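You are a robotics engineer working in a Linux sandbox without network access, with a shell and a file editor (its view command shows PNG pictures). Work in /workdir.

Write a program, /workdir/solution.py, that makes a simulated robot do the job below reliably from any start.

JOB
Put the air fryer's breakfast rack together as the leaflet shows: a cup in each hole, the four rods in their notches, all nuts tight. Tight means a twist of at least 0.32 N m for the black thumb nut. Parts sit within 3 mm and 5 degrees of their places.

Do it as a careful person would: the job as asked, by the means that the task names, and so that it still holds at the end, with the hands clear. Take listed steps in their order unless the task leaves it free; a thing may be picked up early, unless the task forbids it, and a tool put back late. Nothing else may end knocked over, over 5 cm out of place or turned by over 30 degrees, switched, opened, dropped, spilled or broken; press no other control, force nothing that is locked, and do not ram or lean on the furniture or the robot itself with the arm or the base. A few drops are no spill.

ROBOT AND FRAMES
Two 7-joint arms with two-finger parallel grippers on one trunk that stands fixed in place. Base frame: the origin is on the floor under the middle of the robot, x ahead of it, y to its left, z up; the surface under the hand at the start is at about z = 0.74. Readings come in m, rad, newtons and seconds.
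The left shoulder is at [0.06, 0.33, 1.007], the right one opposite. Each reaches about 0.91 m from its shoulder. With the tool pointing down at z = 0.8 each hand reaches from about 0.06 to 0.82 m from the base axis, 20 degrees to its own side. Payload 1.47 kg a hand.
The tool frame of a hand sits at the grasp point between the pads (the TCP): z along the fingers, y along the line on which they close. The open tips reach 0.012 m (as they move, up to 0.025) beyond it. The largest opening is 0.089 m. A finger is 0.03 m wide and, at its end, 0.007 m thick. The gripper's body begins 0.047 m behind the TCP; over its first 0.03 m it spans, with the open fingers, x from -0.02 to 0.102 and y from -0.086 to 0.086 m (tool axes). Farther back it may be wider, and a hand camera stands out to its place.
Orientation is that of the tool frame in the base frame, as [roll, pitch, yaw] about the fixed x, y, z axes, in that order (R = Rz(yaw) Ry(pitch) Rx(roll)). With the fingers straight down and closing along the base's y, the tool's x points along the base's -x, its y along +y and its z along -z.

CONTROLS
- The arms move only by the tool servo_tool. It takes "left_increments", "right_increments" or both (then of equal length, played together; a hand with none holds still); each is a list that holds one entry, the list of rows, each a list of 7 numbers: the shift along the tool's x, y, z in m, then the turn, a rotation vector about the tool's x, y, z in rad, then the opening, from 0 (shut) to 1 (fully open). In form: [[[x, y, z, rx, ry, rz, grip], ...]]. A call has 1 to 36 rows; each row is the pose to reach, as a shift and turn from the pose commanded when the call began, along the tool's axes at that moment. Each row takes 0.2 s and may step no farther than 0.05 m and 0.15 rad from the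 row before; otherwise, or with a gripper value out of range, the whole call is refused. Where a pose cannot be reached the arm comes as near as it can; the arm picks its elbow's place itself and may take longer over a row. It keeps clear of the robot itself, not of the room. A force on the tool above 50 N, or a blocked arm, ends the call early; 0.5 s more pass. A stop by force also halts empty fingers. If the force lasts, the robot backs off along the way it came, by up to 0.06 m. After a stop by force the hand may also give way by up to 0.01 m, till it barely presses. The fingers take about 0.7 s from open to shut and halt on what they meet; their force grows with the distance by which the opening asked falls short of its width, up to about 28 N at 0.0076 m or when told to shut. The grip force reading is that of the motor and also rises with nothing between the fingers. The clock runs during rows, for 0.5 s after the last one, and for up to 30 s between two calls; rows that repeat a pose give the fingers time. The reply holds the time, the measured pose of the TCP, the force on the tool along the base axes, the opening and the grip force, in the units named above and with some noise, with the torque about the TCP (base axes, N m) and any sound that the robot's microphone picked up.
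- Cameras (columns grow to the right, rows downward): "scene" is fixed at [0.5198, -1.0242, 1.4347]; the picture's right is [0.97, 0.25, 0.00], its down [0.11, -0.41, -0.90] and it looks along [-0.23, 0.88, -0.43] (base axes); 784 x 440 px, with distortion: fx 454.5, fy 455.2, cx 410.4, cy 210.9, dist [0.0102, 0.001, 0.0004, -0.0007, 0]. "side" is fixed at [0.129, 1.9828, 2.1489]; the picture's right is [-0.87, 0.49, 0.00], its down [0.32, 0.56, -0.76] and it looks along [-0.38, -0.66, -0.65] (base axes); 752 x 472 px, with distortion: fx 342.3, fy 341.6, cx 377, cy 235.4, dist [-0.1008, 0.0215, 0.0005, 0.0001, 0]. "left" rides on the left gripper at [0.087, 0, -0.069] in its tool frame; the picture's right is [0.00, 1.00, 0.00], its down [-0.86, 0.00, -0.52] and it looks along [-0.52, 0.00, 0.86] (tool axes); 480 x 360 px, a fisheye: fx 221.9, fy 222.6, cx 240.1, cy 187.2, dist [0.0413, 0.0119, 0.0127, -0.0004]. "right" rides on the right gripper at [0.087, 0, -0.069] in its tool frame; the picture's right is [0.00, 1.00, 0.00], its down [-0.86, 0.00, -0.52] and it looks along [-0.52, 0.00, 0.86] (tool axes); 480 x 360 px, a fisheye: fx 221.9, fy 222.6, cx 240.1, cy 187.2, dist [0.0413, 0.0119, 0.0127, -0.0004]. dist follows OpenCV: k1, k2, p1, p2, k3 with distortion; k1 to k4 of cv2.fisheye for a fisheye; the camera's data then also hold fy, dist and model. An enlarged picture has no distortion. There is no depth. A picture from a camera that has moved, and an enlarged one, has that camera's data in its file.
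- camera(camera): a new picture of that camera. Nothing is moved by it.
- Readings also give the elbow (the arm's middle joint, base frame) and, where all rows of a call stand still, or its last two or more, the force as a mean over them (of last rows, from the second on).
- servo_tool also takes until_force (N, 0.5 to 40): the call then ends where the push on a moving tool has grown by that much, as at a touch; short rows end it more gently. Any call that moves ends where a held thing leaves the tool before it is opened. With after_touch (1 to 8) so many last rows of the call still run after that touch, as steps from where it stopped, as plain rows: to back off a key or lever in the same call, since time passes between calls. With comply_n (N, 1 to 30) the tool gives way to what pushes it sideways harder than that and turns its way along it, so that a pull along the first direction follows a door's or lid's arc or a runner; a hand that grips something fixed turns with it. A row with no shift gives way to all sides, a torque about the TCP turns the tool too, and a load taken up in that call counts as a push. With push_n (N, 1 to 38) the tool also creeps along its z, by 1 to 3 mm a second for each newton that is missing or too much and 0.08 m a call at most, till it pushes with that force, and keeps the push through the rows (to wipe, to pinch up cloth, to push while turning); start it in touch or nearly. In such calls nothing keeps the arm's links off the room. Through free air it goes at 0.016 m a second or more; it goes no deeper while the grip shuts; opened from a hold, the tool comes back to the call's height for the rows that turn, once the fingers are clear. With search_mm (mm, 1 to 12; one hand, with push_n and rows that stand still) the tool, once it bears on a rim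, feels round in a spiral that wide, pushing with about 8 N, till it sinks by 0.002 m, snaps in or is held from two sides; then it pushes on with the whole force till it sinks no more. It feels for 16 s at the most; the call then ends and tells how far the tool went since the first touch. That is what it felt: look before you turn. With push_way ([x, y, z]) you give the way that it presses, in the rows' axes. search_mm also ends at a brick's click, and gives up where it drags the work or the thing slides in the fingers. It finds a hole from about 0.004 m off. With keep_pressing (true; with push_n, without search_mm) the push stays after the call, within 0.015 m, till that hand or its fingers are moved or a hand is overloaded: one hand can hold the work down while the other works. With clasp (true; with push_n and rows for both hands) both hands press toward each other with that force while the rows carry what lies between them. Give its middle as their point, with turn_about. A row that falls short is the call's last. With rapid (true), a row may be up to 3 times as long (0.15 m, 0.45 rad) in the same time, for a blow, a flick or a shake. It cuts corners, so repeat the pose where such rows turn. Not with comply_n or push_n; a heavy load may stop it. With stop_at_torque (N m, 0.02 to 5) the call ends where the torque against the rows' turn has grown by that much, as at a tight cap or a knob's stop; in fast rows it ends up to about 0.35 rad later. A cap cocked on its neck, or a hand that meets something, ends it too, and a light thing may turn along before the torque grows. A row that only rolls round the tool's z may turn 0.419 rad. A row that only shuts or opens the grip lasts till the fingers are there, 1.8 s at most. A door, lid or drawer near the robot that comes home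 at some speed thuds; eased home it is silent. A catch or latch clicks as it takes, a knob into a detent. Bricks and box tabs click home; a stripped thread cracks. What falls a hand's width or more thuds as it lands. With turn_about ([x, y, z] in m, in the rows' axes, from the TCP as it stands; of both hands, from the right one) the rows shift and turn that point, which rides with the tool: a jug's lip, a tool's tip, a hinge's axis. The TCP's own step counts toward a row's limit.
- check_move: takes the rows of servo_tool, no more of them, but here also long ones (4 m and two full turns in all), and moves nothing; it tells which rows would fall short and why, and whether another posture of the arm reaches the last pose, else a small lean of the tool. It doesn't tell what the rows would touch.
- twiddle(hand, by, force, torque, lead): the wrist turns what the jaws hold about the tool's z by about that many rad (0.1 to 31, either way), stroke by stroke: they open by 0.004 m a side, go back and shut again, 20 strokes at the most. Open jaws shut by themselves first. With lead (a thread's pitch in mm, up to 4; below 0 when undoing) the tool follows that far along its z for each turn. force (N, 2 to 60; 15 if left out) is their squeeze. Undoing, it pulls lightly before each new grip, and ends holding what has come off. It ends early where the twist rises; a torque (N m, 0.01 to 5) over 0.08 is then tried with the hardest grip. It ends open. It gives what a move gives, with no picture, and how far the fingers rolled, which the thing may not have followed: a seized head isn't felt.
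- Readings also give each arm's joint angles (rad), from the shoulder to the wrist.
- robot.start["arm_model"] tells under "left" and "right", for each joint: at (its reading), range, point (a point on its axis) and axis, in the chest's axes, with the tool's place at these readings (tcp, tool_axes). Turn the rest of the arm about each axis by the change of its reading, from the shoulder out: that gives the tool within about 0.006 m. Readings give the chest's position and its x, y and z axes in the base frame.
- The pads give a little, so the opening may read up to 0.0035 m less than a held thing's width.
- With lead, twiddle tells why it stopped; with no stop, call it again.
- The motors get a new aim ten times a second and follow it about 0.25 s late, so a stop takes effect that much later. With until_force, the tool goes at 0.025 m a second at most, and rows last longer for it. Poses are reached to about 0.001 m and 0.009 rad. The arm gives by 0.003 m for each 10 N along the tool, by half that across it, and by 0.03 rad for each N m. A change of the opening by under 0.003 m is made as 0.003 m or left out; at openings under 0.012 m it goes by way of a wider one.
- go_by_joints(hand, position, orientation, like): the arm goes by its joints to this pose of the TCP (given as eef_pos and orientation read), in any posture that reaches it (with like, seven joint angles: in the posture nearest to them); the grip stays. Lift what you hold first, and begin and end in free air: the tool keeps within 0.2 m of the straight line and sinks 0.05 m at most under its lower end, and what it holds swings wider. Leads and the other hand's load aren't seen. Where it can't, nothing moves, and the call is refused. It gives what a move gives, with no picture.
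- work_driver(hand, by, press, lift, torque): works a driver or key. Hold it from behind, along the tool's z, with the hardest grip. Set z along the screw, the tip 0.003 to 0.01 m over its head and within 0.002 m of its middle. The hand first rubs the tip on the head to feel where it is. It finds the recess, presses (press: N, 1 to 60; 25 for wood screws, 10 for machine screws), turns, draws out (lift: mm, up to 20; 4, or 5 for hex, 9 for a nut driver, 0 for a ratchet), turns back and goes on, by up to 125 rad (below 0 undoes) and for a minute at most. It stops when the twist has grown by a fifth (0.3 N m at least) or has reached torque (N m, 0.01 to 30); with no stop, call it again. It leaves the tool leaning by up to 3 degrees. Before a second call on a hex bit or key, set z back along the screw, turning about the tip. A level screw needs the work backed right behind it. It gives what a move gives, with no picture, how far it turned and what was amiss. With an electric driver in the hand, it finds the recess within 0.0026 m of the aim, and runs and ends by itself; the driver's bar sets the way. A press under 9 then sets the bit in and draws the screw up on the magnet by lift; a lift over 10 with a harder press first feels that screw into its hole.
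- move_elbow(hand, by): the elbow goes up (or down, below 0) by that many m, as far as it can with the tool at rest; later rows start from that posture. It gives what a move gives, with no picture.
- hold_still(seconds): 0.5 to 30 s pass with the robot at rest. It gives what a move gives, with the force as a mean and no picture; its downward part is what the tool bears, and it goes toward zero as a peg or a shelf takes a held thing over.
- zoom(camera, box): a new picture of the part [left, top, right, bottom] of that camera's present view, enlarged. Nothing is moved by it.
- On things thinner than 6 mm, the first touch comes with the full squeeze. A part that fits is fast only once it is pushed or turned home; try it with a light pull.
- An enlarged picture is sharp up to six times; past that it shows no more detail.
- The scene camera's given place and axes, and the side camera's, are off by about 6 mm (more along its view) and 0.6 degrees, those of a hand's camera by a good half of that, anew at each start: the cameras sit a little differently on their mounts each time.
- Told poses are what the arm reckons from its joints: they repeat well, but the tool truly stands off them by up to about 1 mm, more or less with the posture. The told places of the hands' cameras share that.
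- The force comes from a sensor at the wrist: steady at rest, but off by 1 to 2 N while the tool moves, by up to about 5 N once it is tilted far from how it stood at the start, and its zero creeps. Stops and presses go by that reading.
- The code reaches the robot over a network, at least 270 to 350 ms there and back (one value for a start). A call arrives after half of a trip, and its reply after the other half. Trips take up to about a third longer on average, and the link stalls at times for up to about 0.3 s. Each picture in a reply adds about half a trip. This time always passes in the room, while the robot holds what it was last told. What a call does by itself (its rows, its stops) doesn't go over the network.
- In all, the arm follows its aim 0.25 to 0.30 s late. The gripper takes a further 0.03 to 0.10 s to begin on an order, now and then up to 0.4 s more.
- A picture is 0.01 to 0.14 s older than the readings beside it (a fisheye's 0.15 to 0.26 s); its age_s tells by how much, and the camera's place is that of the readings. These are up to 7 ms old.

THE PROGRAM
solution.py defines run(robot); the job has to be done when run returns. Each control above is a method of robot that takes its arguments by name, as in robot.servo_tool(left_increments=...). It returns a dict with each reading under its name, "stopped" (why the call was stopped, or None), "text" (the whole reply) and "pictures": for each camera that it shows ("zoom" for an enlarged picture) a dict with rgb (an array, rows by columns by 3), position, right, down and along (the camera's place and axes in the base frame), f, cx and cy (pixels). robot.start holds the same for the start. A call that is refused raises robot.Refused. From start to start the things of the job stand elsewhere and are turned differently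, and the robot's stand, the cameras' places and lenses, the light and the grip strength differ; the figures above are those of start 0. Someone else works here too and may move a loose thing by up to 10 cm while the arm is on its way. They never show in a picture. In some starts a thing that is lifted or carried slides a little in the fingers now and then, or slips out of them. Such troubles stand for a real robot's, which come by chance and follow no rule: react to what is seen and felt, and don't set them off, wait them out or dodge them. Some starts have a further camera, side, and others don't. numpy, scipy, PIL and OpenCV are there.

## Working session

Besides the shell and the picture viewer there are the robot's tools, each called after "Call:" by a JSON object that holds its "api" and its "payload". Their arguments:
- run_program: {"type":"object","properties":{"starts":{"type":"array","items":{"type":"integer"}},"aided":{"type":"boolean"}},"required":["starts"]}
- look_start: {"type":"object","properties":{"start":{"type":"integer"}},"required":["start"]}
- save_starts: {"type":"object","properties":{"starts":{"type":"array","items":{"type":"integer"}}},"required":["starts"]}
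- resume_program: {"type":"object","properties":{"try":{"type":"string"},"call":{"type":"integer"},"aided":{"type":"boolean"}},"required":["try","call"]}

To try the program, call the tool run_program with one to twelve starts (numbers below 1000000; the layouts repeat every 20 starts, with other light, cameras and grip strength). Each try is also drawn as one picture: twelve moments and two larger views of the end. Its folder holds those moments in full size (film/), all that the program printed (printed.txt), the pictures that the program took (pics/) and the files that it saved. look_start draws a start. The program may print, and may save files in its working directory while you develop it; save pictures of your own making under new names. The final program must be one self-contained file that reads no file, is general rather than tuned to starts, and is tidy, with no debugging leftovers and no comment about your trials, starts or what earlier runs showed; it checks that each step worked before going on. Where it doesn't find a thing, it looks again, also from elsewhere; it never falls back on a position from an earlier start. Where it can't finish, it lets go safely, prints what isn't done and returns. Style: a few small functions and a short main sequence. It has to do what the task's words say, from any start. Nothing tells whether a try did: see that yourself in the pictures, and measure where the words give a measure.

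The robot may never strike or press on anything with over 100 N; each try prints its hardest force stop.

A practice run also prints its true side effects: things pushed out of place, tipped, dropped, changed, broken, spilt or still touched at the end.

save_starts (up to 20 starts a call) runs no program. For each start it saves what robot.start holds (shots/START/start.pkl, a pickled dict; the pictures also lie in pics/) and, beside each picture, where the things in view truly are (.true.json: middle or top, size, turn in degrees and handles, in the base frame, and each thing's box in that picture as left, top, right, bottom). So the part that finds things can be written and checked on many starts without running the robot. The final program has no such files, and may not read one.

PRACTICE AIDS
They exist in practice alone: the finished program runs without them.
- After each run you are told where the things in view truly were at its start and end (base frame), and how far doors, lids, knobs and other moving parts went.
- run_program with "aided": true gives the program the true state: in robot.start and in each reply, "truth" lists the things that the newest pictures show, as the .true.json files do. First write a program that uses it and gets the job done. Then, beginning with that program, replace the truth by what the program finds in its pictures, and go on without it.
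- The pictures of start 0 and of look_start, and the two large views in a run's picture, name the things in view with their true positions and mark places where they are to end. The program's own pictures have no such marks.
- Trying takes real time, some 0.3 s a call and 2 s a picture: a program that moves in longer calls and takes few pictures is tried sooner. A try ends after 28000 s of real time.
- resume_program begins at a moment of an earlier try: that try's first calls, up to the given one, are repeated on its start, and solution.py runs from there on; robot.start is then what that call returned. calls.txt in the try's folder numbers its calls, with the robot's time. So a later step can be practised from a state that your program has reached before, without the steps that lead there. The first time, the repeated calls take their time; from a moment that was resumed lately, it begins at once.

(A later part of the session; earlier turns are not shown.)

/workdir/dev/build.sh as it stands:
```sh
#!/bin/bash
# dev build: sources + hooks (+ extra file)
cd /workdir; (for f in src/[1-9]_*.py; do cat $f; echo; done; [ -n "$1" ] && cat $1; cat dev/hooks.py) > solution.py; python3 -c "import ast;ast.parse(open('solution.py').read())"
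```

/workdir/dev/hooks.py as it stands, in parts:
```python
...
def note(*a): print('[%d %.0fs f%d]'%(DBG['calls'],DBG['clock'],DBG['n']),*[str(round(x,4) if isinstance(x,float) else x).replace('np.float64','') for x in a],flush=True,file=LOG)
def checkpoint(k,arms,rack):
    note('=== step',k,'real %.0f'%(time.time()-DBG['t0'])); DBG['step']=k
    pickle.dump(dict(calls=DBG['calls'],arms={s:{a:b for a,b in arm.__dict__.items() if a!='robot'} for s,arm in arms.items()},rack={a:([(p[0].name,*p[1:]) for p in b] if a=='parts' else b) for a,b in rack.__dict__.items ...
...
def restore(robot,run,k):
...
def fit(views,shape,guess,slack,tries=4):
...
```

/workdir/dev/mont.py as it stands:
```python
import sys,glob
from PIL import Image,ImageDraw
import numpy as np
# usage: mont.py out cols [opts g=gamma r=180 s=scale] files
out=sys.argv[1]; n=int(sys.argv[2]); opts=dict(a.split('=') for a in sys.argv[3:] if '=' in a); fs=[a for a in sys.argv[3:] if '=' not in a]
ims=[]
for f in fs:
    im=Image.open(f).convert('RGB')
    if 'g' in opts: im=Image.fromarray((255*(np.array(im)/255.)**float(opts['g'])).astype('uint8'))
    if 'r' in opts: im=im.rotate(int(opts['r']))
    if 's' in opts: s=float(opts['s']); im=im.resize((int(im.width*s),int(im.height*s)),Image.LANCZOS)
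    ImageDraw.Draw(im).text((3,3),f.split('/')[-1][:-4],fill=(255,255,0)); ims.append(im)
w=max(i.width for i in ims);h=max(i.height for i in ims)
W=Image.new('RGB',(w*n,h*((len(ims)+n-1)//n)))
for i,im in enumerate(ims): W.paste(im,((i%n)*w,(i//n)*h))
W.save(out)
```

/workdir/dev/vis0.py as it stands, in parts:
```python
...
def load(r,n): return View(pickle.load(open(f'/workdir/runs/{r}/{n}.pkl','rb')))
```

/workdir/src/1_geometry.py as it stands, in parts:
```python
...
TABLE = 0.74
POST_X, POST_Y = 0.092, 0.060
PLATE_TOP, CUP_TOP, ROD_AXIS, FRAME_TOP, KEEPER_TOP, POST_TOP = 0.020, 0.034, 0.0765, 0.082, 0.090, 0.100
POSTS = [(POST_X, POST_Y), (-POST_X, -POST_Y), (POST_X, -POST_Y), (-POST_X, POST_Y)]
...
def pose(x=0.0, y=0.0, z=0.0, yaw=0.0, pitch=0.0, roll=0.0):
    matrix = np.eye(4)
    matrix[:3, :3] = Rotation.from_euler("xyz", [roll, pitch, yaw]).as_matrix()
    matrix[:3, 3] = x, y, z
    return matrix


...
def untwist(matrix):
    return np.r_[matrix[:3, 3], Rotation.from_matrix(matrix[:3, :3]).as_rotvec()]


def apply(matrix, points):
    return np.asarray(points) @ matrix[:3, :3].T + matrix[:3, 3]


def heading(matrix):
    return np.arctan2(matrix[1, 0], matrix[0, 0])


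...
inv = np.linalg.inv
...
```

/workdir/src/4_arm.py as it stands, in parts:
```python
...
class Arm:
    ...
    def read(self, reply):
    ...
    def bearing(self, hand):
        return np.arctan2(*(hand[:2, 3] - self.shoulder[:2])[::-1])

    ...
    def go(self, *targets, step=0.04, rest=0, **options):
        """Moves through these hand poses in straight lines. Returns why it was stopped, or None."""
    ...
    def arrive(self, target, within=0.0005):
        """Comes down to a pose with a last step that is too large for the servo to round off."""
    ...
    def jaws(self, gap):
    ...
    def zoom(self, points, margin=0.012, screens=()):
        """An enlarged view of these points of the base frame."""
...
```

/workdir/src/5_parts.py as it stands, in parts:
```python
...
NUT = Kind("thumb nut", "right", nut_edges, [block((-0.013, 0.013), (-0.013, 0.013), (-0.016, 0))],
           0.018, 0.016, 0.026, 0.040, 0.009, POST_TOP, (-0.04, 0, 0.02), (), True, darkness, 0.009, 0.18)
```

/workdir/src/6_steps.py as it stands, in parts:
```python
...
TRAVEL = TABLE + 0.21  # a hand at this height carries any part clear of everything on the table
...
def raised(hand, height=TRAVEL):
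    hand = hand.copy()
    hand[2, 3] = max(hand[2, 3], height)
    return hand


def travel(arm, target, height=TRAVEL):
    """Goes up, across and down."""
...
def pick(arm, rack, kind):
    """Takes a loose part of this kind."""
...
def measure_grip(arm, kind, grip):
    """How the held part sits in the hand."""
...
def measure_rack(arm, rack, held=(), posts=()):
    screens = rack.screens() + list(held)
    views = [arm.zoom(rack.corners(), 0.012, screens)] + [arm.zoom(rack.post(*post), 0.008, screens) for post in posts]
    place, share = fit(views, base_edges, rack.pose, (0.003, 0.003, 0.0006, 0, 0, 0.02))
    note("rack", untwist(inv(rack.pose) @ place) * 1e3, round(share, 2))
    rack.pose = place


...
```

```bash
cd /workdir; grep -v jaws runs/016_start6/log.txt | cut -c1-220
```

```text
[273 0s f0] === step 9 real 157
[278 475s f1] sausage rod seen at [ 453.21 -105.42  758.38] 90.0 0.96
[283 485s f1] gripped 0.012 23.1 [-0.5  0.6 -0.8] [ 0.12 -0.19 -0.23  1.59  2.    3.35]
[284 487s f1] lifted [-0.8  0.8 -1.6] [-0.12 -0.1   0.01]
[289 493s f2] grip [ 0.99 -0.03 -0.04 -1.58  2.81  0.31] 0.86 0.0115
[290 493s f3] rack [-0.25 -0.06 -0.03 -0.    0.    0.96] 0.82
[294 501s f3] over [ 0.09  0.09  0.58  2.01 -2.18  1.43] [-0.5  1.  -1.4]
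[295 503s f3] down [ 0.03  0.23 -1.62  2.01  2.81 -0.57] [-0.3  1.3  0.4] [-0.16  0.08 -0.01] None
[297 506s f3] === step 10 real 176
[302 512s f4] sausage rod seen at [ 415.25 -105.29  758.59] 90.0 0.96
[307 521s f4] gripped 0.0115 21.3 [-0.4  1.1 -0.6] [ 0.29 -0.45 -0.44  3.59  0.    0.93]
[308 524s f4] lifted [-0.6  1.3 -1.7] [-0.2  -0.06  0.  ]
[313 530s f5] grip [ 0.95 -0.11 -0.6  -3.59  5.08  1.57] 0.84 0.0115
[314 530s f6] rack [ 0.17  0.15  0.02 -0.   -0.   -0.55] 0.7
[317 536s f6] over [-0.08 -0.2  -0.01  4.99 -3.93 -0.73] [-0.7  1.1 -1.5]
[318 538s f6] down [ 0.2   0.31 -2.21  5.    1.06 -0.73] [-0.4  1.1  1. ] [-0.14  0.07  0.  ] None
[320 541s f6] === step 11 real 194
[325 547s f7] sausage rod seen at [ 377.38 -105.2   758.25] 90.0 0.95
[330 556s f7] gripped 0.012 20.3 [-0.6  0.9 -0.9] [-0.3   0.18 -0.49 -3.6   1.99  3.81]
[331 558s f7] lifted [-0.5  0.9 -1.5] [-0.15 -0.05  0.  ]
[336 564s f8] grip [ 0.66 -0.34  0.99  3.59 -1.12  1.09] 0.84 0.0115
[337 564s f9] rack [-0.31 -0.12  0.26 -0.   -0.   -0.42] 0.7
[339 569s f9] over [-0.12  0.05 -0.48 -3.   -3.13  1.16] [-0.6  0.9 -1.2]
[340 571s f9] down [ 0.1   0.19 -1.68 -3.   -1.12  1.18] [-1.2 -0.1  1.8] [-0.17 -0.02  0.  ] None
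[342 574s f9] === step 12 real 211
[347 580s f10] sausage rod seen at [ 339.08 -105.92  757.58] 90.0 0.96
[352 589s f10] gripped 0.0115 22.2 [-0.5  0.9 -0.7] [-0.38  0.28 -0.32 -1.59 -0.    0.66]
[353 591s f10] lifted [-0.6  1.1 -1.5] [-0.17 -0.06  0.01]
[358 597s f11] grip [ 1.83 -0.11  0.85  1.6   8.08  0.07] 0.84 0.0115
[359 597s f12] rack [ 0.19  0.04 -0.11  0.   -0.    0.11] 0.88
[363 605s f12] over [ 0.52 -0.23 -0.1  -2.   -0.92  0.03] [-0.7  0.9 -1.3]
[364 607s f12] down [-0.27 -0.05 -2.   -1.    4.08  0.03] [-0.2  1.2  0.4] [-0.14  0.09 -0.01] None
[366 610s f12] === step 13 real 228
[371 616s f13] keeper bar seen at [493.77 -60.79 759.87] 90.0 0.95
[376 625s f13] gripped 0.0161 22.2 [-0.4  0.7 -0.6] [-0.21  0.17 -0.17  2.59 -4.   -2.29]
[377 627s f13] lifted [-0.5  0.9 -1.6] [-0.15 -0.06  0.01]
[382 632s f14] grip [-0.21 -0.88 -0.07 -1.63  2.71 -0.32] 0.94 0.0161
[385 632s f15] rack [ 0.05 -0.3  -0.13  0.    0.   -0.29] 0.84
[389 642s f15] over [-0.05 -0.23  0.45 -1.04  0.71 -0.86] [-0.4  1.  -1.1]
[390 644s f15] down [ 0.13  0.45  0.85 -1.04  0.71 -0.86] [-0.3  0.9 -0.6] [-0.07 -0.03  0.  ] stopped in row 7 (right hand): the force on the tool changed by as muc
[392 647s f15] === step 14 real 248
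[396 652s f16] keeper bar seen at [531.78 -60.92 759.92] 90.0 0.94
[401 662s f16] gripped 0.0161 20.7 [-0.1  1.  -0.5] [ 0.22 -0.22 -0.62  3.59 -0.   -1.59]
[402 664s f16] lifted [-0.4  1.  -1.2] [-0.15 -0.03  0.01]
[407 669s f17] grip [ 0.26 -0.9  -1.34 -2.28 -0.91  1.88] 0.94 0.0161
[410 669s f18] rack [0.13 0.09 0.15 0.   0.   0.7 ] 0.92
[413 677s f18] over [-0.25 -0.21  0.22 -1.69 -0.92 -2.35] [-0.3  0.8 -1.1]
[414 680s f18] down [ 0.27 -0.33  0.92 -0.69 -0.91 -2.35] [-0.3  0.8 -0.3] [-0.03 -0.03  0.01] stopped in row 7 (right hand): the force on the tool changed by as muc
[416 683s f18] === step 15 real 266
[420 687s f19] rack [-0.16 -0.1  -0.33 -0.    0.   -0.85] 0.92
```

View /workdir/runs/016_start6/film.png

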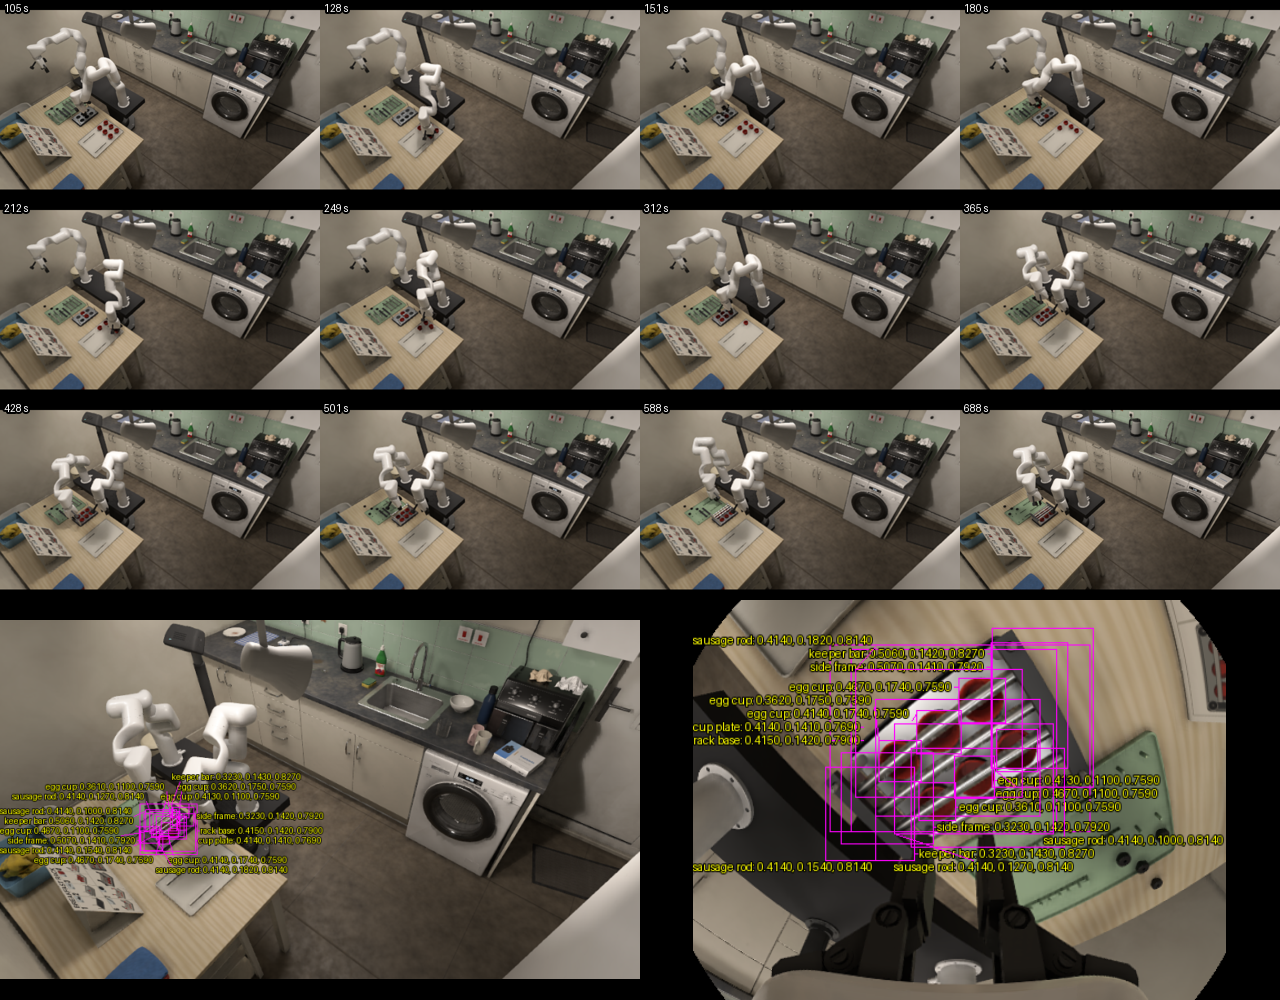

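```bash
cd /workdir; sed -i 's/= 0.020, 0.034, 0.0765, 0.082, 0.090, 0.100/= 0.020, 0.034, 0.0742, 0.083, 0.091, 0.100/' src/1_geometry.py
cat > dev/x_nut.py <<'E'
def run(robot):
    arms,rack=restore(robot,16,15); arm=arms['right']; kind=NUT
    grip=pick(arm,rack,NUT)
    post=min(POSTS,key=lambda p:np.linalg.norm(apply(rack.pose,(*p,0))[:2]-arm.shoulder[:2]))
    seat=rack.pose@pose(*post,KEEPER_TOP+.016); seat=inv(rack.pose)@pose(*seat[:3,3],arm.bearing(seat))
    rise = kind.entry + kind.below - seat[2, 3]
    travel(arm, rack.pose @ seat @ pose(z=rise) @ pose(*kind.peek) @ inv(grip), TABLE + POST_TOP + 0.012 + kind.below - grip[2, 3])
    g2=measure_grip(arm,kind,grip); grip=g2@pose(yaw=-heading(g2))
    measure_rack(arm,rack,[(arm.pose@grip,kind.blocks)],[post])
    target=rack.pose@seat
    over = target @ pose(z=rise + 0.003) @ inv(grip)
    arm.go(raised(over, arm.aim[2, 3]), step=0.02)
    arm.arrive(over)
    note("over", untwist(inv(over) @ arm.pose) * 1e3, arm.force)
    stopped = arm.go(pose(z=-rise - 0.003 - 0.003) @ arm.aim, until_force=4, step=0.002)
    note("down", untwist(inv(target) @ arm.pose @ grip) * 1e3, arm.force, arm.torque, stopped and stopped[:70])
    arm.zoom(rack.post(*post),.03)
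    robot.zoom(camera='scene',box=[250,150,500,330])
    rack.grip=grip; rack.target=target
    checkpoint(16,arms,rack)
    for k in range(3):
        r=robot.twiddle(hand='right',by=6.3 if k==0 else 31,lead=1,torque=.4); arm.read(r); arm.aim=arm.pose
        note('tw',untwist(inv(target) @ arm.pose @ grip) * 1e3,arm.gap,arm.force,arm.torque); note(r['text'])
        arm.zoom(rack.post(*post),.03)
E
dev/build.sh dev/x_nut.py; python3 -c "
import pickle;print(pickle.load(open('/workdir/runs/016_start6/ck15.pkl','rb'))['calls'])"
```

```text
416
```

Call:
{"api": "resume_program", "payload": {"try": "016_start6", "call": 416}}

```text
start 6: the program ran to its end; ended at 843 s after 32 calls; force stops 0; side effects: none; picture: runs/017_start6/film.png
truly, at the start (base frame, m): rack base middle [0.546, 0.166, 0.79], turned -101.0 degrees; cup plate middle [0.55, 0.465, 0.766], turned -90.0 degrees; egg cup middle [0.425, 0.541, 0.759], turned -90.0 degrees; egg cup middle [0.425, 0.465, 0.759], turned -90.0 degrees; egg cup middle [0.425, 0.389, 0.759], turned -90.0 degrees; egg cup middle [0.351, 0.541, 0.759], turned -90.0 degrees; egg cup middle [0.351, 0.465, 0.759], turned -90.0 degrees; egg cup middle [0.351, 0.389, 0.759], turned -90.0 degrees; side frame middle [0.613, -0.06, 0.775], turned -90.0 degrees; keeper bar middle [0.531, -0.06, 0.756], turned -90.0 degrees; side frame middle [0.573, -0.06, 0.775], turned -90.0 degrees; keeper bar middle [0.493, -0.06, 0.756], turned -90.0 degrees; sausage rod middle [0.452, -0.105, 0.758], turned 0.0 degrees; sausage rod middle [0.414, -0.105, 0.758], turned 0.0 degrees; sausage rod middle [0.376, -0.105, 0.758], turned 0.0 degrees; sausage rod middle [0.338, -0.105, 0.758], turned 0.0 degrees
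truly, at the end (base frame, m): rack base middle [0.414, 0.141, 0.79], turned -180.0 degrees; cup plate middle [0.414, 0.14, 0.769], turned 0.0 degrees; egg cup middle [0.413, 0.172, 0.759], turned 150.0 degrees; egg cup middle [0.413, 0.109, 0.759], turned 161.0 degrees; egg cup middle [0.361, 0.173, 0.759], turned -101.0 degrees; egg cup middle [0.466, 0.173, 0.759], turned 54.0 degrees; egg cup middle [0.467, 0.109, 0.759], turned 69.0 degrees; egg cup middle [0.36, 0.108, 0.759], turned -104.0 degrees; side frame middle [0.322, 0.14, 0.792], turned -90.0 degrees; keeper bar middle [0.322, 0.141, 0.827], turned -90.0 degrees; side frame middle [0.506, 0.14, 0.792], turned -90.0 degrees; keeper bar middle [0.506, 0.141, 0.827], turned -90.0 degrees; sausage rod middle [0.413, 0.099, 0.814], turned -90.0 degrees; sausage rod middle [0.413, 0.126, 0.814], turned -90.0 degrees; sausage rod middle [0.414, 0.153, 0.814], turned -90.0 degrees; sausage rod middle [0.414, 0.181, 0.814], turned -90.0 degrees
real 212
```

```bash
cd /workdir; grep -v '^left\|^chest\|^right_[ejof]' runs/017_start6/log.txt | cut -c1-420; ls runs/017_start6/pics/*.png; tail -12 runs/017_start6/calls.txt | cut -c1-200; python3 dev/mont.py /tmp/m.png 4 g=.6 $(ls runs/017_start6/pics/*.png | tail -8)
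```

```text
[420 692s f8] thumb nut candidates [([0.533, -0.167], 0.84, 0.93), ([0.563, -0.219], 0.84, 0.76), ([0.613, -0.167], 0.85, 0.74), ([0.586, -0.308], 0.84, 0.67), ([0.576, -0.431], 0.48, 0.67)]
[423 697s f9] thumb nut seen at [ 533.63 -167.61  760.48] 19.0 1.0
[427 704s f9] jaws 0.017 0.0244 22.0
[428 706s f9] jaws 0.017 0.0244 22.5
[428 706s f9] gripped 0.0244 22.5 [-0.2  1.1 -0.8] [ 0.1   0.09  0.22 -1.59  2.    0.52]
[429 708s f9] lifted [-0.1  1.2 -1. ] [-0.19  0.01  0.01]
[433 712s f10] grip [ -0.42  -0.63  -0.71   5.82  12.24 110.28] 0.96 0.0239
[435 712s f11] rack [  0.62  -1.33   0.02  -0.    -0.   -14.43] 0.75
[439 721s f11] over [-0.58  0.03  0.44  0.49  0.56 -4.21] [ 0.   1.4 -0.9]
[440 723s f11] down [-1.07 -0.25  3.74 -0.45  3.54 -4.22] [ 0.   1.6 -0.4] [-0.26  0.03  0.  ] stopped in row 6 (right hand): the force on the tool changed by as muc
[442 723s f11] === step 16 real 112
[443 752s f11] TEXT twiddle ['fingers rolled: 6.301', 'strokes: 4']
[443 752s f11] tw [ -1.68   0.21   2.24  -1.67 -15.44 -28.24] 0.0373 [ 0.2  1.5 -1.1] [-0.22  0.04  0.  ]
[443 752s f11] clock: 752.2
right_mean force: [0.09, 1.52, -1.08]
right_gripper_force: 0.0
fingers rolled: 6.301
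strokes: 4
[445 817s f11] TEXT twiddle ['fingers rolled: 18.326', 'strokes: 7']
[445 817s f11] tw [   -1.49     1.14    -1.06    51.32   -21.83 -2645.83] 0.0363 [-0.2  1.7 -0.8] [-0.25 -0.01  0.  ]
[445 817s f11] clock: 817.4
right_mean force: [-0.43, 1.52, -1.2]
right_gripper_force: 0.1
fingers rolled: 18.326
strokes: 7
[447 842s f11] STOP twiddle the twist at the wrist rose to the torque asked for
[447 842s f11] TEXT twiddle ['fingers rolled: 0.925', 'strokes: 2', 'stopped: the twist at the wrist rose to the torque asked for']
[447 842s f11] tw [ -3.21  -1.07  -1.65 -19.08  -4.43 305.52] 0.0373 [-0.3  1.5 -1.1] [-0.23 -0.02  0.01]
[447 842s f11] clock: 842.0
right_mean force: [-0.34, 1.4, -1.05]
right_gripper_force: 0.1
fingers rolled: 0.925
strokes: 2
stopped: the twist at the wrist rose to the torque asked for
runs/017_start6/pics/474_right.png
runs/017_start6/pics/477_zoom.png
runs/017_start6/pics/487_zoom.png
runs/017_start6/pics/488_zoom.png
runs/017_start6/pics/489_zoom.png
runs/017_start6/pics/496_zoom.png
runs/017_start6/pics/497_zoom.png
runs/017_start6/pics/499_zoom.png
runs/017_start6/pics/502_zoom.png
runs/017_start6/pics/504_zoom.png
437 717.7 s servo_tool
438 719.2 s servo_tool
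439 720.7 s servo_tool
440 722.8 s servo_tool
441 723.2 s zoom
442 723.8 s zoom
443 752.2 s twiddle
444 752.5 s zoom
445 817.4 s twiddle
446 817.8 s zoom
447 842.0 s twiddle
448 842.3 s zoom
```

View /tmp/m.png

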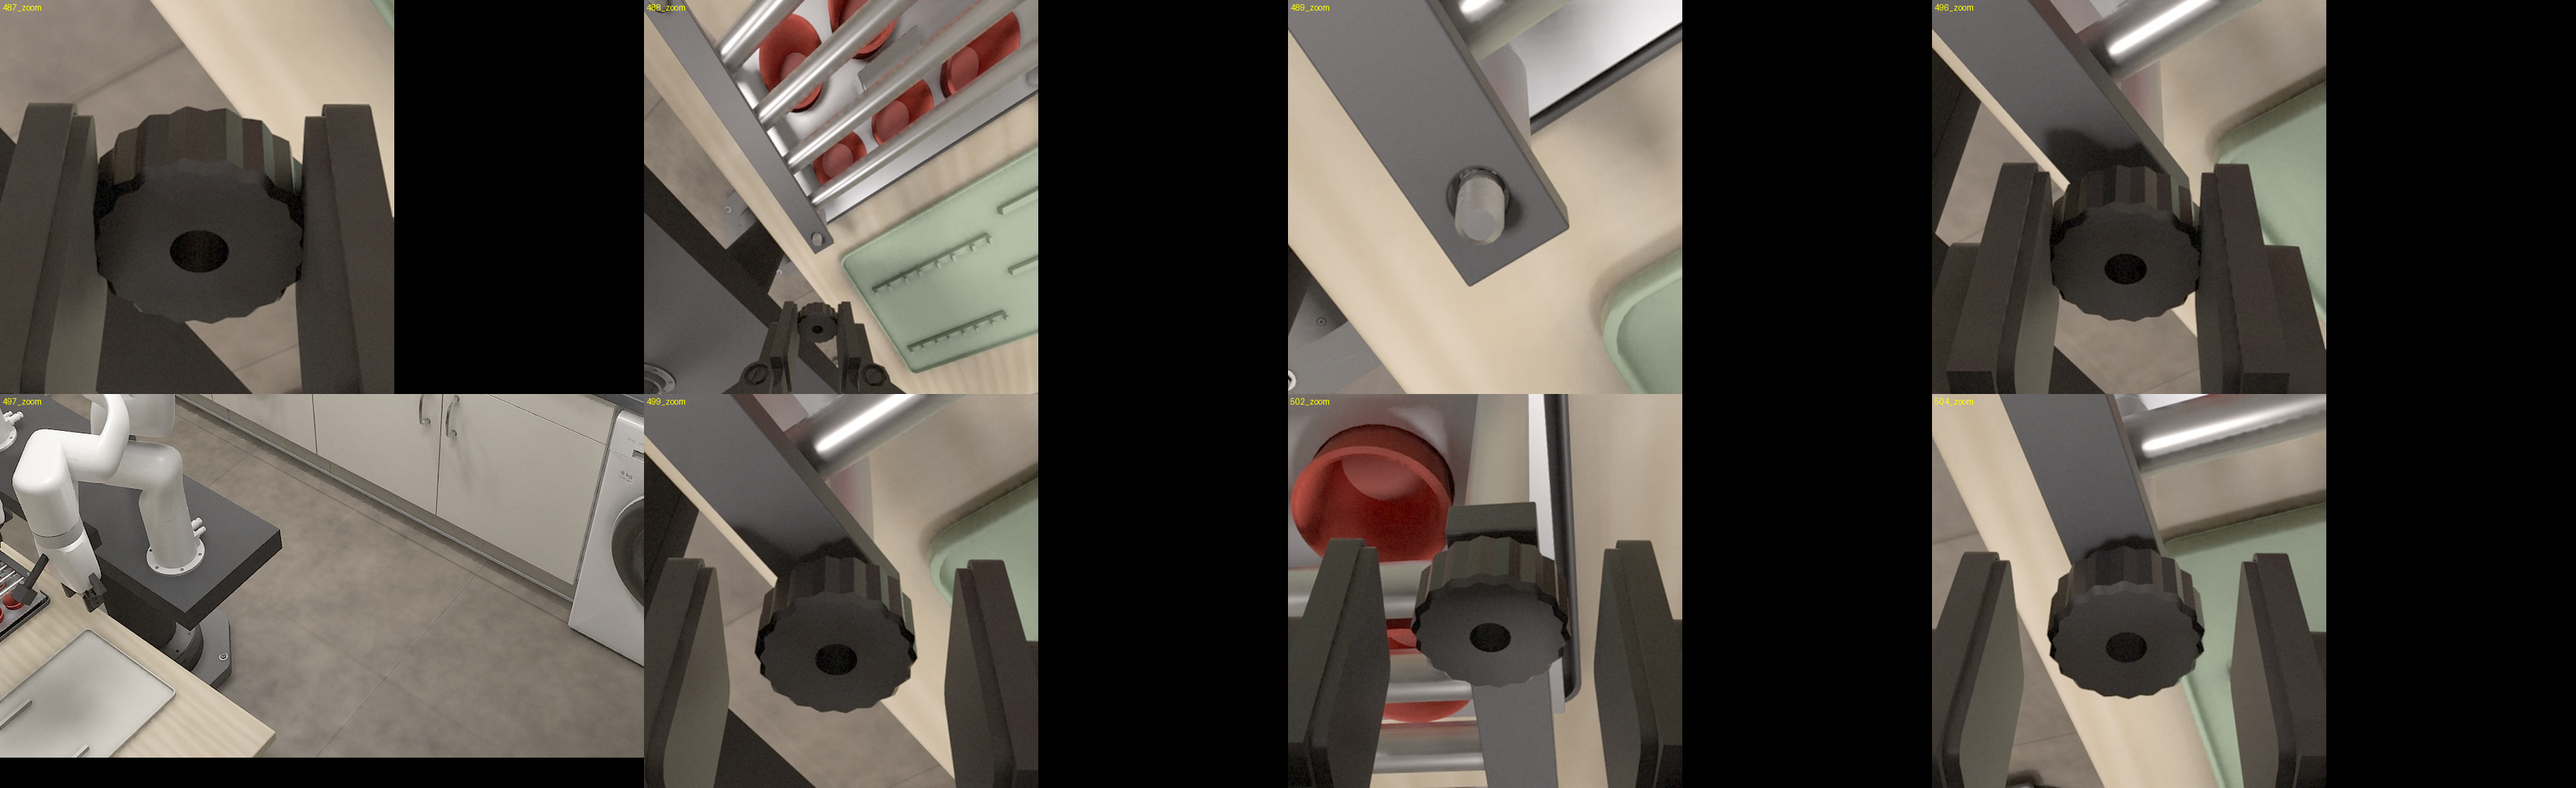

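```bash
cd /workdir; cat > dev/x_nut2.py <<'E'
def run(robot):
    arms,rack=restore(robot,17,16); arm=arms['right']; kind=NUT
    hand=rack.target@inv(rack.grip)
    arm.read(robot.hold_still(seconds=.5)); arm.aim=arm.pose; arm.opening=.04
    arm.go(pose(*hand[:3,3],heading(hand))@pose(z=-.001),rest=1)
    v=arm.zoom(rack.post(-POST_X,POST_Y)[:1]*0+rack.target[:3,3],.02)
    p,q=fit([v],nut_edges,rack.target,(.002,.002,.003,0,0,.18)); note('nut',untwist(inv(rack.target)@p)*1e3,q)
    arm.arrive(pose(*p[:2,3],hand[2,3]-.001,heading(hand)))
    arm.jaws(0); note('held',arm.gap,arm.squeeze,arm.force,arm.torque)
    h0=heading(arm.pose); t0=arm.torque[2]
    for k in range(16):
        arm.go(arm.aim@pose(yaw=-.04),rest=3); note(k,round(heading(arm.pose)-h0,3),round(arm.torque[2]-t0,3),arm.force,arm.gap)
    arm.jaws(.04)
    travel(arm, pose(*rack.pose[:2, 3], TRAVEL, arm.bearing(rack.pose)))
    measure_rack(arm, rack)
E
dev/build.sh dev/x_nut2.py
```

```text
(no output)
```

Call:
{"api": "resume_program", "payload": {"try": "017_start6", "call": 448}}

```text
start 6: the program ran to its end; ended at 888 s after 29 calls; force stops 0; side effects: none; picture: runs/018_start6/film.png
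truly, at the start (base frame, m): rack base middle [0.546, 0.166, 0.79], turned -101.0 degrees; cup plate middle [0.55, 0.465, 0.766], turned -90.0 degrees; egg cup middle [0.425, 0.541, 0.759], turned -90.0 degrees; egg cup middle [0.425, 0.465, 0.759], turned -90.0 degrees; egg cup middle [0.425, 0.389, 0.759], turned -90.0 degrees; egg cup middle [0.351, 0.541, 0.759], turned -90.0 degrees; egg cup middle [0.351, 0.465, 0.759], turned -90.0 degrees; egg cup middle [0.351, 0.389, 0.759], turned -90.0 degrees; side frame middle [0.613, -0.06, 0.775], turned -90.0 degrees; keeper bar middle [0.531, -0.06, 0.756], turned -90.0 degrees; side frame middle [0.573, -0.06, 0.775], turned -90.0 degrees; keeper bar middle [0.493, -0.06, 0.756], turned -90.0 degrees; sausage rod middle [0.452, -0.105, 0.758], turned 0.0 degrees; sausage rod middle [0.414, -0.105, 0.758], turned 0.0 degrees; sausage rod middle [0.376, -0.105, 0.758], turned 0.0 degrees; sausage rod middle [0.338, -0.105, 0.758], turned 0.0 degrees
truly, at the end (base frame, m): rack base middle [0.415, 0.14, 0.79], turned 180.0 degrees; cup plate middle [0.415, 0.14, 0.769], turned 0.0 degrees; egg cup middle [0.414, 0.172, 0.759], turned 150.0 degrees; egg cup middle [0.413, 0.108, 0.759], turned 161.0 degrees; egg cup middle [0.362, 0.173, 0.759], turned -101.0 degrees; egg cup middle [0.467, 0.172, 0.759], turned 53.0 degrees; egg cup middle [0.468, 0.108, 0.759], turned 69.0 degrees; egg cup middle [0.361, 0.108, 0.759], turned -104.0 degrees; side frame middle [0.323, 0.14, 0.792], turned -90.0 degrees; keeper bar middle [0.323, 0.141, 0.827], turned -90.0 degrees; side frame middle [0.508, 0.139, 0.792], turned -90.0 degrees; keeper bar middle [0.507, 0.14, 0.827], turned -90.0 degrees; sausage rod middle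 [0.414, 0.099, 0.814], turned -90.0 degrees; sausage rod middle [0.414, 0.126, 0.814], turned -90.0 degrees; sausage rod middle [0.415, 0.153, 0.814], turned -90.0 degrees; sausage rod middle [0.415, 0.181, 0.814], turned -90.0 degrees
real 170
```

```bash
cd /workdir; cut -c1-220 runs/018_start6/log.txt
```

```text
[445 845s f1] nut [-1.18 -1.85  0.36  0.    0.   43.49] 0.9907
[449 852s f1] jaws 0 0.026 28.1
[450 853s f1] jaws 0 0.026 27.7
[450 853s f1] held 0.026 27.7 [-1.1  2.1 -0.6] [-0.26 -0.03  0.06]
[451 855s f1] 0 -0.031 0.32 [-1.   1.2  1.6] 0.026
[452 857s f1] 1 -0.072 0.29 [-0.2  1.7 -0.8] 0.026
[453 859s f1] 2 -0.112 0.12 [ 0.1  0.8 -0.7] 0.026
[454 860s f1] 3 -0.152 0.02 [ 0.5  1.5 -0.9] 0.026
[455 862s f1] 4 -0.192 0.3 [-0.5  1.8 -1. ] 0.026
[456 864s f1] 5 -0.236 0.02 [ 0.4  1.7 -0.8] 0.026
[457 865s f1] 6 -0.276 0.06 [ 0.2  0.7 -1.1] 0.0255
[458 867s f1] 7 -0.32 0.08 [ 0.6  1.6 -1. ] 0.0255
[459 869s f1] 8 -0.356 -0.03 [ 0.6  1.1 -1. ] 0.0255
[460 870s f1] 9 -0.4 0.21 [-0.3  1.7 -1.1] 0.0253
[461 872s f1] 10 -0.437 0.01 [ 2.5  3.  -0.9] 0.0248
[462 874s f1] 11 -0.482 0.1 [-0.6  2.3 -1. ] 0.0248
[463 876s f1] 12 -0.517 0.18 [-0.6  2.4 -0.9] 0.0244
[464 878s f1] 13 -0.551 0.12 [ 0.5  2.5 -0.9] 0.0239
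[465 879s f1] 14 -0.588 0.25 [ 0.   3.3 -1. ] 0.0239
[466 881s f1] 15 -0.63 0.21 [-0.5  1.7 -0.7] 0.0239
[467 882s f1] jaws 0.04 0.0405 0.1
[471 887s f2] rack [-0.44 -0.54 -0.1  -0.   -0.   13.56] 0.77
```

```bash
cd /workdir; cat > dev/x_nut2.py <<'E'
def run(robot):
    arms,rack=restore(robot,17,16); arm=arms['right']; kind=NUT
    hand=rack.target@inv(rack.grip)
    arm.read(robot.hold_still(seconds=.5)); arm.aim=arm.pose; arm.opening=.04
    for tq,f in ((.4,15),(.45,60),(.55,60),(.8,60)):
        arm.aim=arm.pose
        arm.go(pose(*hand[:3,3],heading(hand))@pose(z=-.001),rest=1)
        v=arm.zoom(rack.post(-POST_X,POST_Y)[:1]*0+rack.target[:3,3],.02)
        p,q=fit([v],nut_edges,rack.target,(.003,.003,.001,0,0,.18)); note('nut',untwist(inv(rack.target)@p)*1e3,q)
        arm.arrive(pose(*p[:2,3],hand[2,3]-.001,heading(hand)))
        r=robot.twiddle(hand='right',by=2,lead=1,torque=tq,force=f); arm.read(r)
        note('tw',tq,untwist(inv(hand) @ arm.pose) * 1e3,arm.gap,arm.force,arm.torque)
    note(list(r.keys()))
    arm.aim=arm.pose
    travel(arm, pose(*rack.pose[:2, 3], TRAVEL, arm.bearing(rack.pose)))
    measure_rack(arm, rack)
E
dev/build.sh dev/x_nut2.py
```

```text
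(no output)
```

Call:
{"api": "resume_program", "payload": {"try": "017_start6", "call": 448}}

```text
start 6: the program ran to its end; ended at 934 s after 29 calls; force stops 0; side effects: none; picture: runs/019_start6/film.png
truly, at the start (base frame, m): rack base middle [0.546, 0.166, 0.79], turned -101.0 degrees; cup plate middle [0.55, 0.465, 0.766], turned -90.0 degrees; egg cup middle [0.425, 0.541, 0.759], turned -90.0 degrees; egg cup middle [0.425, 0.465, 0.759], turned -90.0 degrees; egg cup middle [0.425, 0.389, 0.759], turned -90.0 degrees; egg cup middle [0.351, 0.541, 0.759], turned -90.0 degrees; egg cup middle [0.351, 0.465, 0.759], turned -90.0 degrees; egg cup middle [0.351, 0.389, 0.759], turned -90.0 degrees; side frame middle [0.613, -0.06, 0.775], turned -90.0 degrees; keeper bar middle [0.531, -0.06, 0.756], turned -90.0 degrees; side frame middle [0.573, -0.06, 0.775], turned -90.0 degrees; keeper bar middle [0.493, -0.06, 0.756], turned -90.0 degrees; sausage rod middle [0.452, -0.105, 0.758], turned 0.0 degrees; sausage rod middle [0.414, -0.105, 0.758], turned 0.0 degrees; sausage rod middle [0.376, -0.105, 0.758], turned 0.0 degrees; sausage rod middle [0.338, -0.105, 0.758], turned 0.0 degrees
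truly, at the end (base frame, m): rack base middle [0.437, 0.087, 0.79], turned 149.0 degrees; cup plate middle [0.436, 0.087, 0.769], turned -31.0 degrees; egg cup middle [0.453, 0.115, 0.759], turned 119.0 degrees; egg cup middle [0.419, 0.061, 0.759], turned 130.0 degrees; egg cup middle [0.408, 0.143, 0.759], turned -132.0 degrees; egg cup middle [0.498, 0.089, 0.759], turned 23.0 degrees; egg cup middle [0.467, 0.033, 0.759], turned 39.0 degrees; egg cup middle [0.374, 0.087, 0.759], turned -134.0 degrees; side frame middle [0.358, 0.134, 0.792], turned -121.0 degrees; keeper bar middle [0.358, 0.135, 0.827], turned -121.0 degrees; side frame middle [0.517, 0.04, 0.792], turned -121.0 degrees; keeper bar middle [0.517, 0.041, 0.827], turned -121.0 degrees; sausage rod middle [0.416, 0.052, 0.814], turned -120.0 degrees; sausage rod middle [0.429, 0.075, 0.814], turned -120.0 degrees; sausage rod middle [0.443, 0.098, 0.814], turned -120.0 degrees; sausage rod middle [0.458, 0.122, 0.814], turned -121.0 degrees
real 71
```

```bash
cd /workdir; cut -c1-420 runs/019_start6/log.txt; cat > solution.py <<'E'
def run(robot):
    rows=[[[0,0,0,0,0,0,0]]*10]
    r=robot.servo_tool(left_increments=rows,right_increments=rows)
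    print(r['left_gripper_force'],r['right_gripper_force'],r['right_finger_gap'])
E
```

```text
[445 845s f1] nut [-1.37 -1.95  0.46  0.    0.   44.25] 0.9815
[449 862s f1] STOP twiddle the twist at the wrist rose to the torque asked for
[449 862s f1] TEXT twiddle ['fingers rolled: 0.0', 'strokes: 2', 'stopped: the twist at the wrist rose to the torque asked for']
[449 862s f1] tw 0.4 [ -1.41  -2.18  -1.06   5.12  10.67 -58.19] 0.0389 [-0.2  1.6 -1.1] [-0.24 -0.01  0.  ]
[451 864s f2] nut [-1.54 -2.2   0.34  0.    0.   66.88] 0.9907
[455 884s f2] STOP twiddle the twist at the wrist rose to the torque asked for
[455 884s f2] TEXT twiddle ['fingers rolled: 0.367', 'strokes: 2', 'stopped: the twist at the wrist rose to the torque asked for']
[455 884s f2] tw 0.45 [  -0.75   -3.54   -0.87    3.1    15.35 -478.18] 0.0391 [-0.1  1.5 -1.1] [-0.23  0.01  0.01]
[457 886s f3] nut [ -2.03  -2.65   0.56   0.     0.   -13.61] 0.9815
[461 910s f3] STOP twiddle the twist at the wrist rose to the torque asked for
[461 910s f3] TEXT twiddle ['fingers rolled: 1.117', 'strokes: 2', 'stopped: the twist at the wrist rose to the torque asked for']
[461 910s f3] tw 0.55 [  -2.71   -0.76   -0.73   -2.48   17.12 -749.14] 0.0391 [-0.2  1.4 -1.1] [-0.21 -0.01  0.  ]
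[463 912s f4] nut [-1.34 -3.61 -0.02  0.    0.   79.62] 0.9907
[467 927s f4] TEXT twiddle ['fingers rolled: 2.007', 'strokes: 2']
[467 927s f4] tw 0.8 [    2.02    -5.55    -0.32    -4.62    16.99 -2000.17] 0.0368 [-0.3  1.6 -1.1] [-0.24 -0.03  0.  ]
[467 927s f4] ['stopped', 'text', 'clock', 'left_eef_pos', 'left_orientation', 'left_ft_force', 'left_mean force', 'left_ft_torque', 'left_finger_gap', 'left_gripper_force', 'left_joint angles', 'left_elbow', 'right_eef_pos', 'right_orientation', 'right_ft_force', 'right_mean force', 'right_ft_torque', 'right_finger_gap', 'right_gripper_force', 'right_joint angles', 'right_elbow', 'chest position', 'chest axes', 'fin
[471 933s f5] rack [-0.4  -2.88  0.14  0.    0.    6.85] 0.18
```

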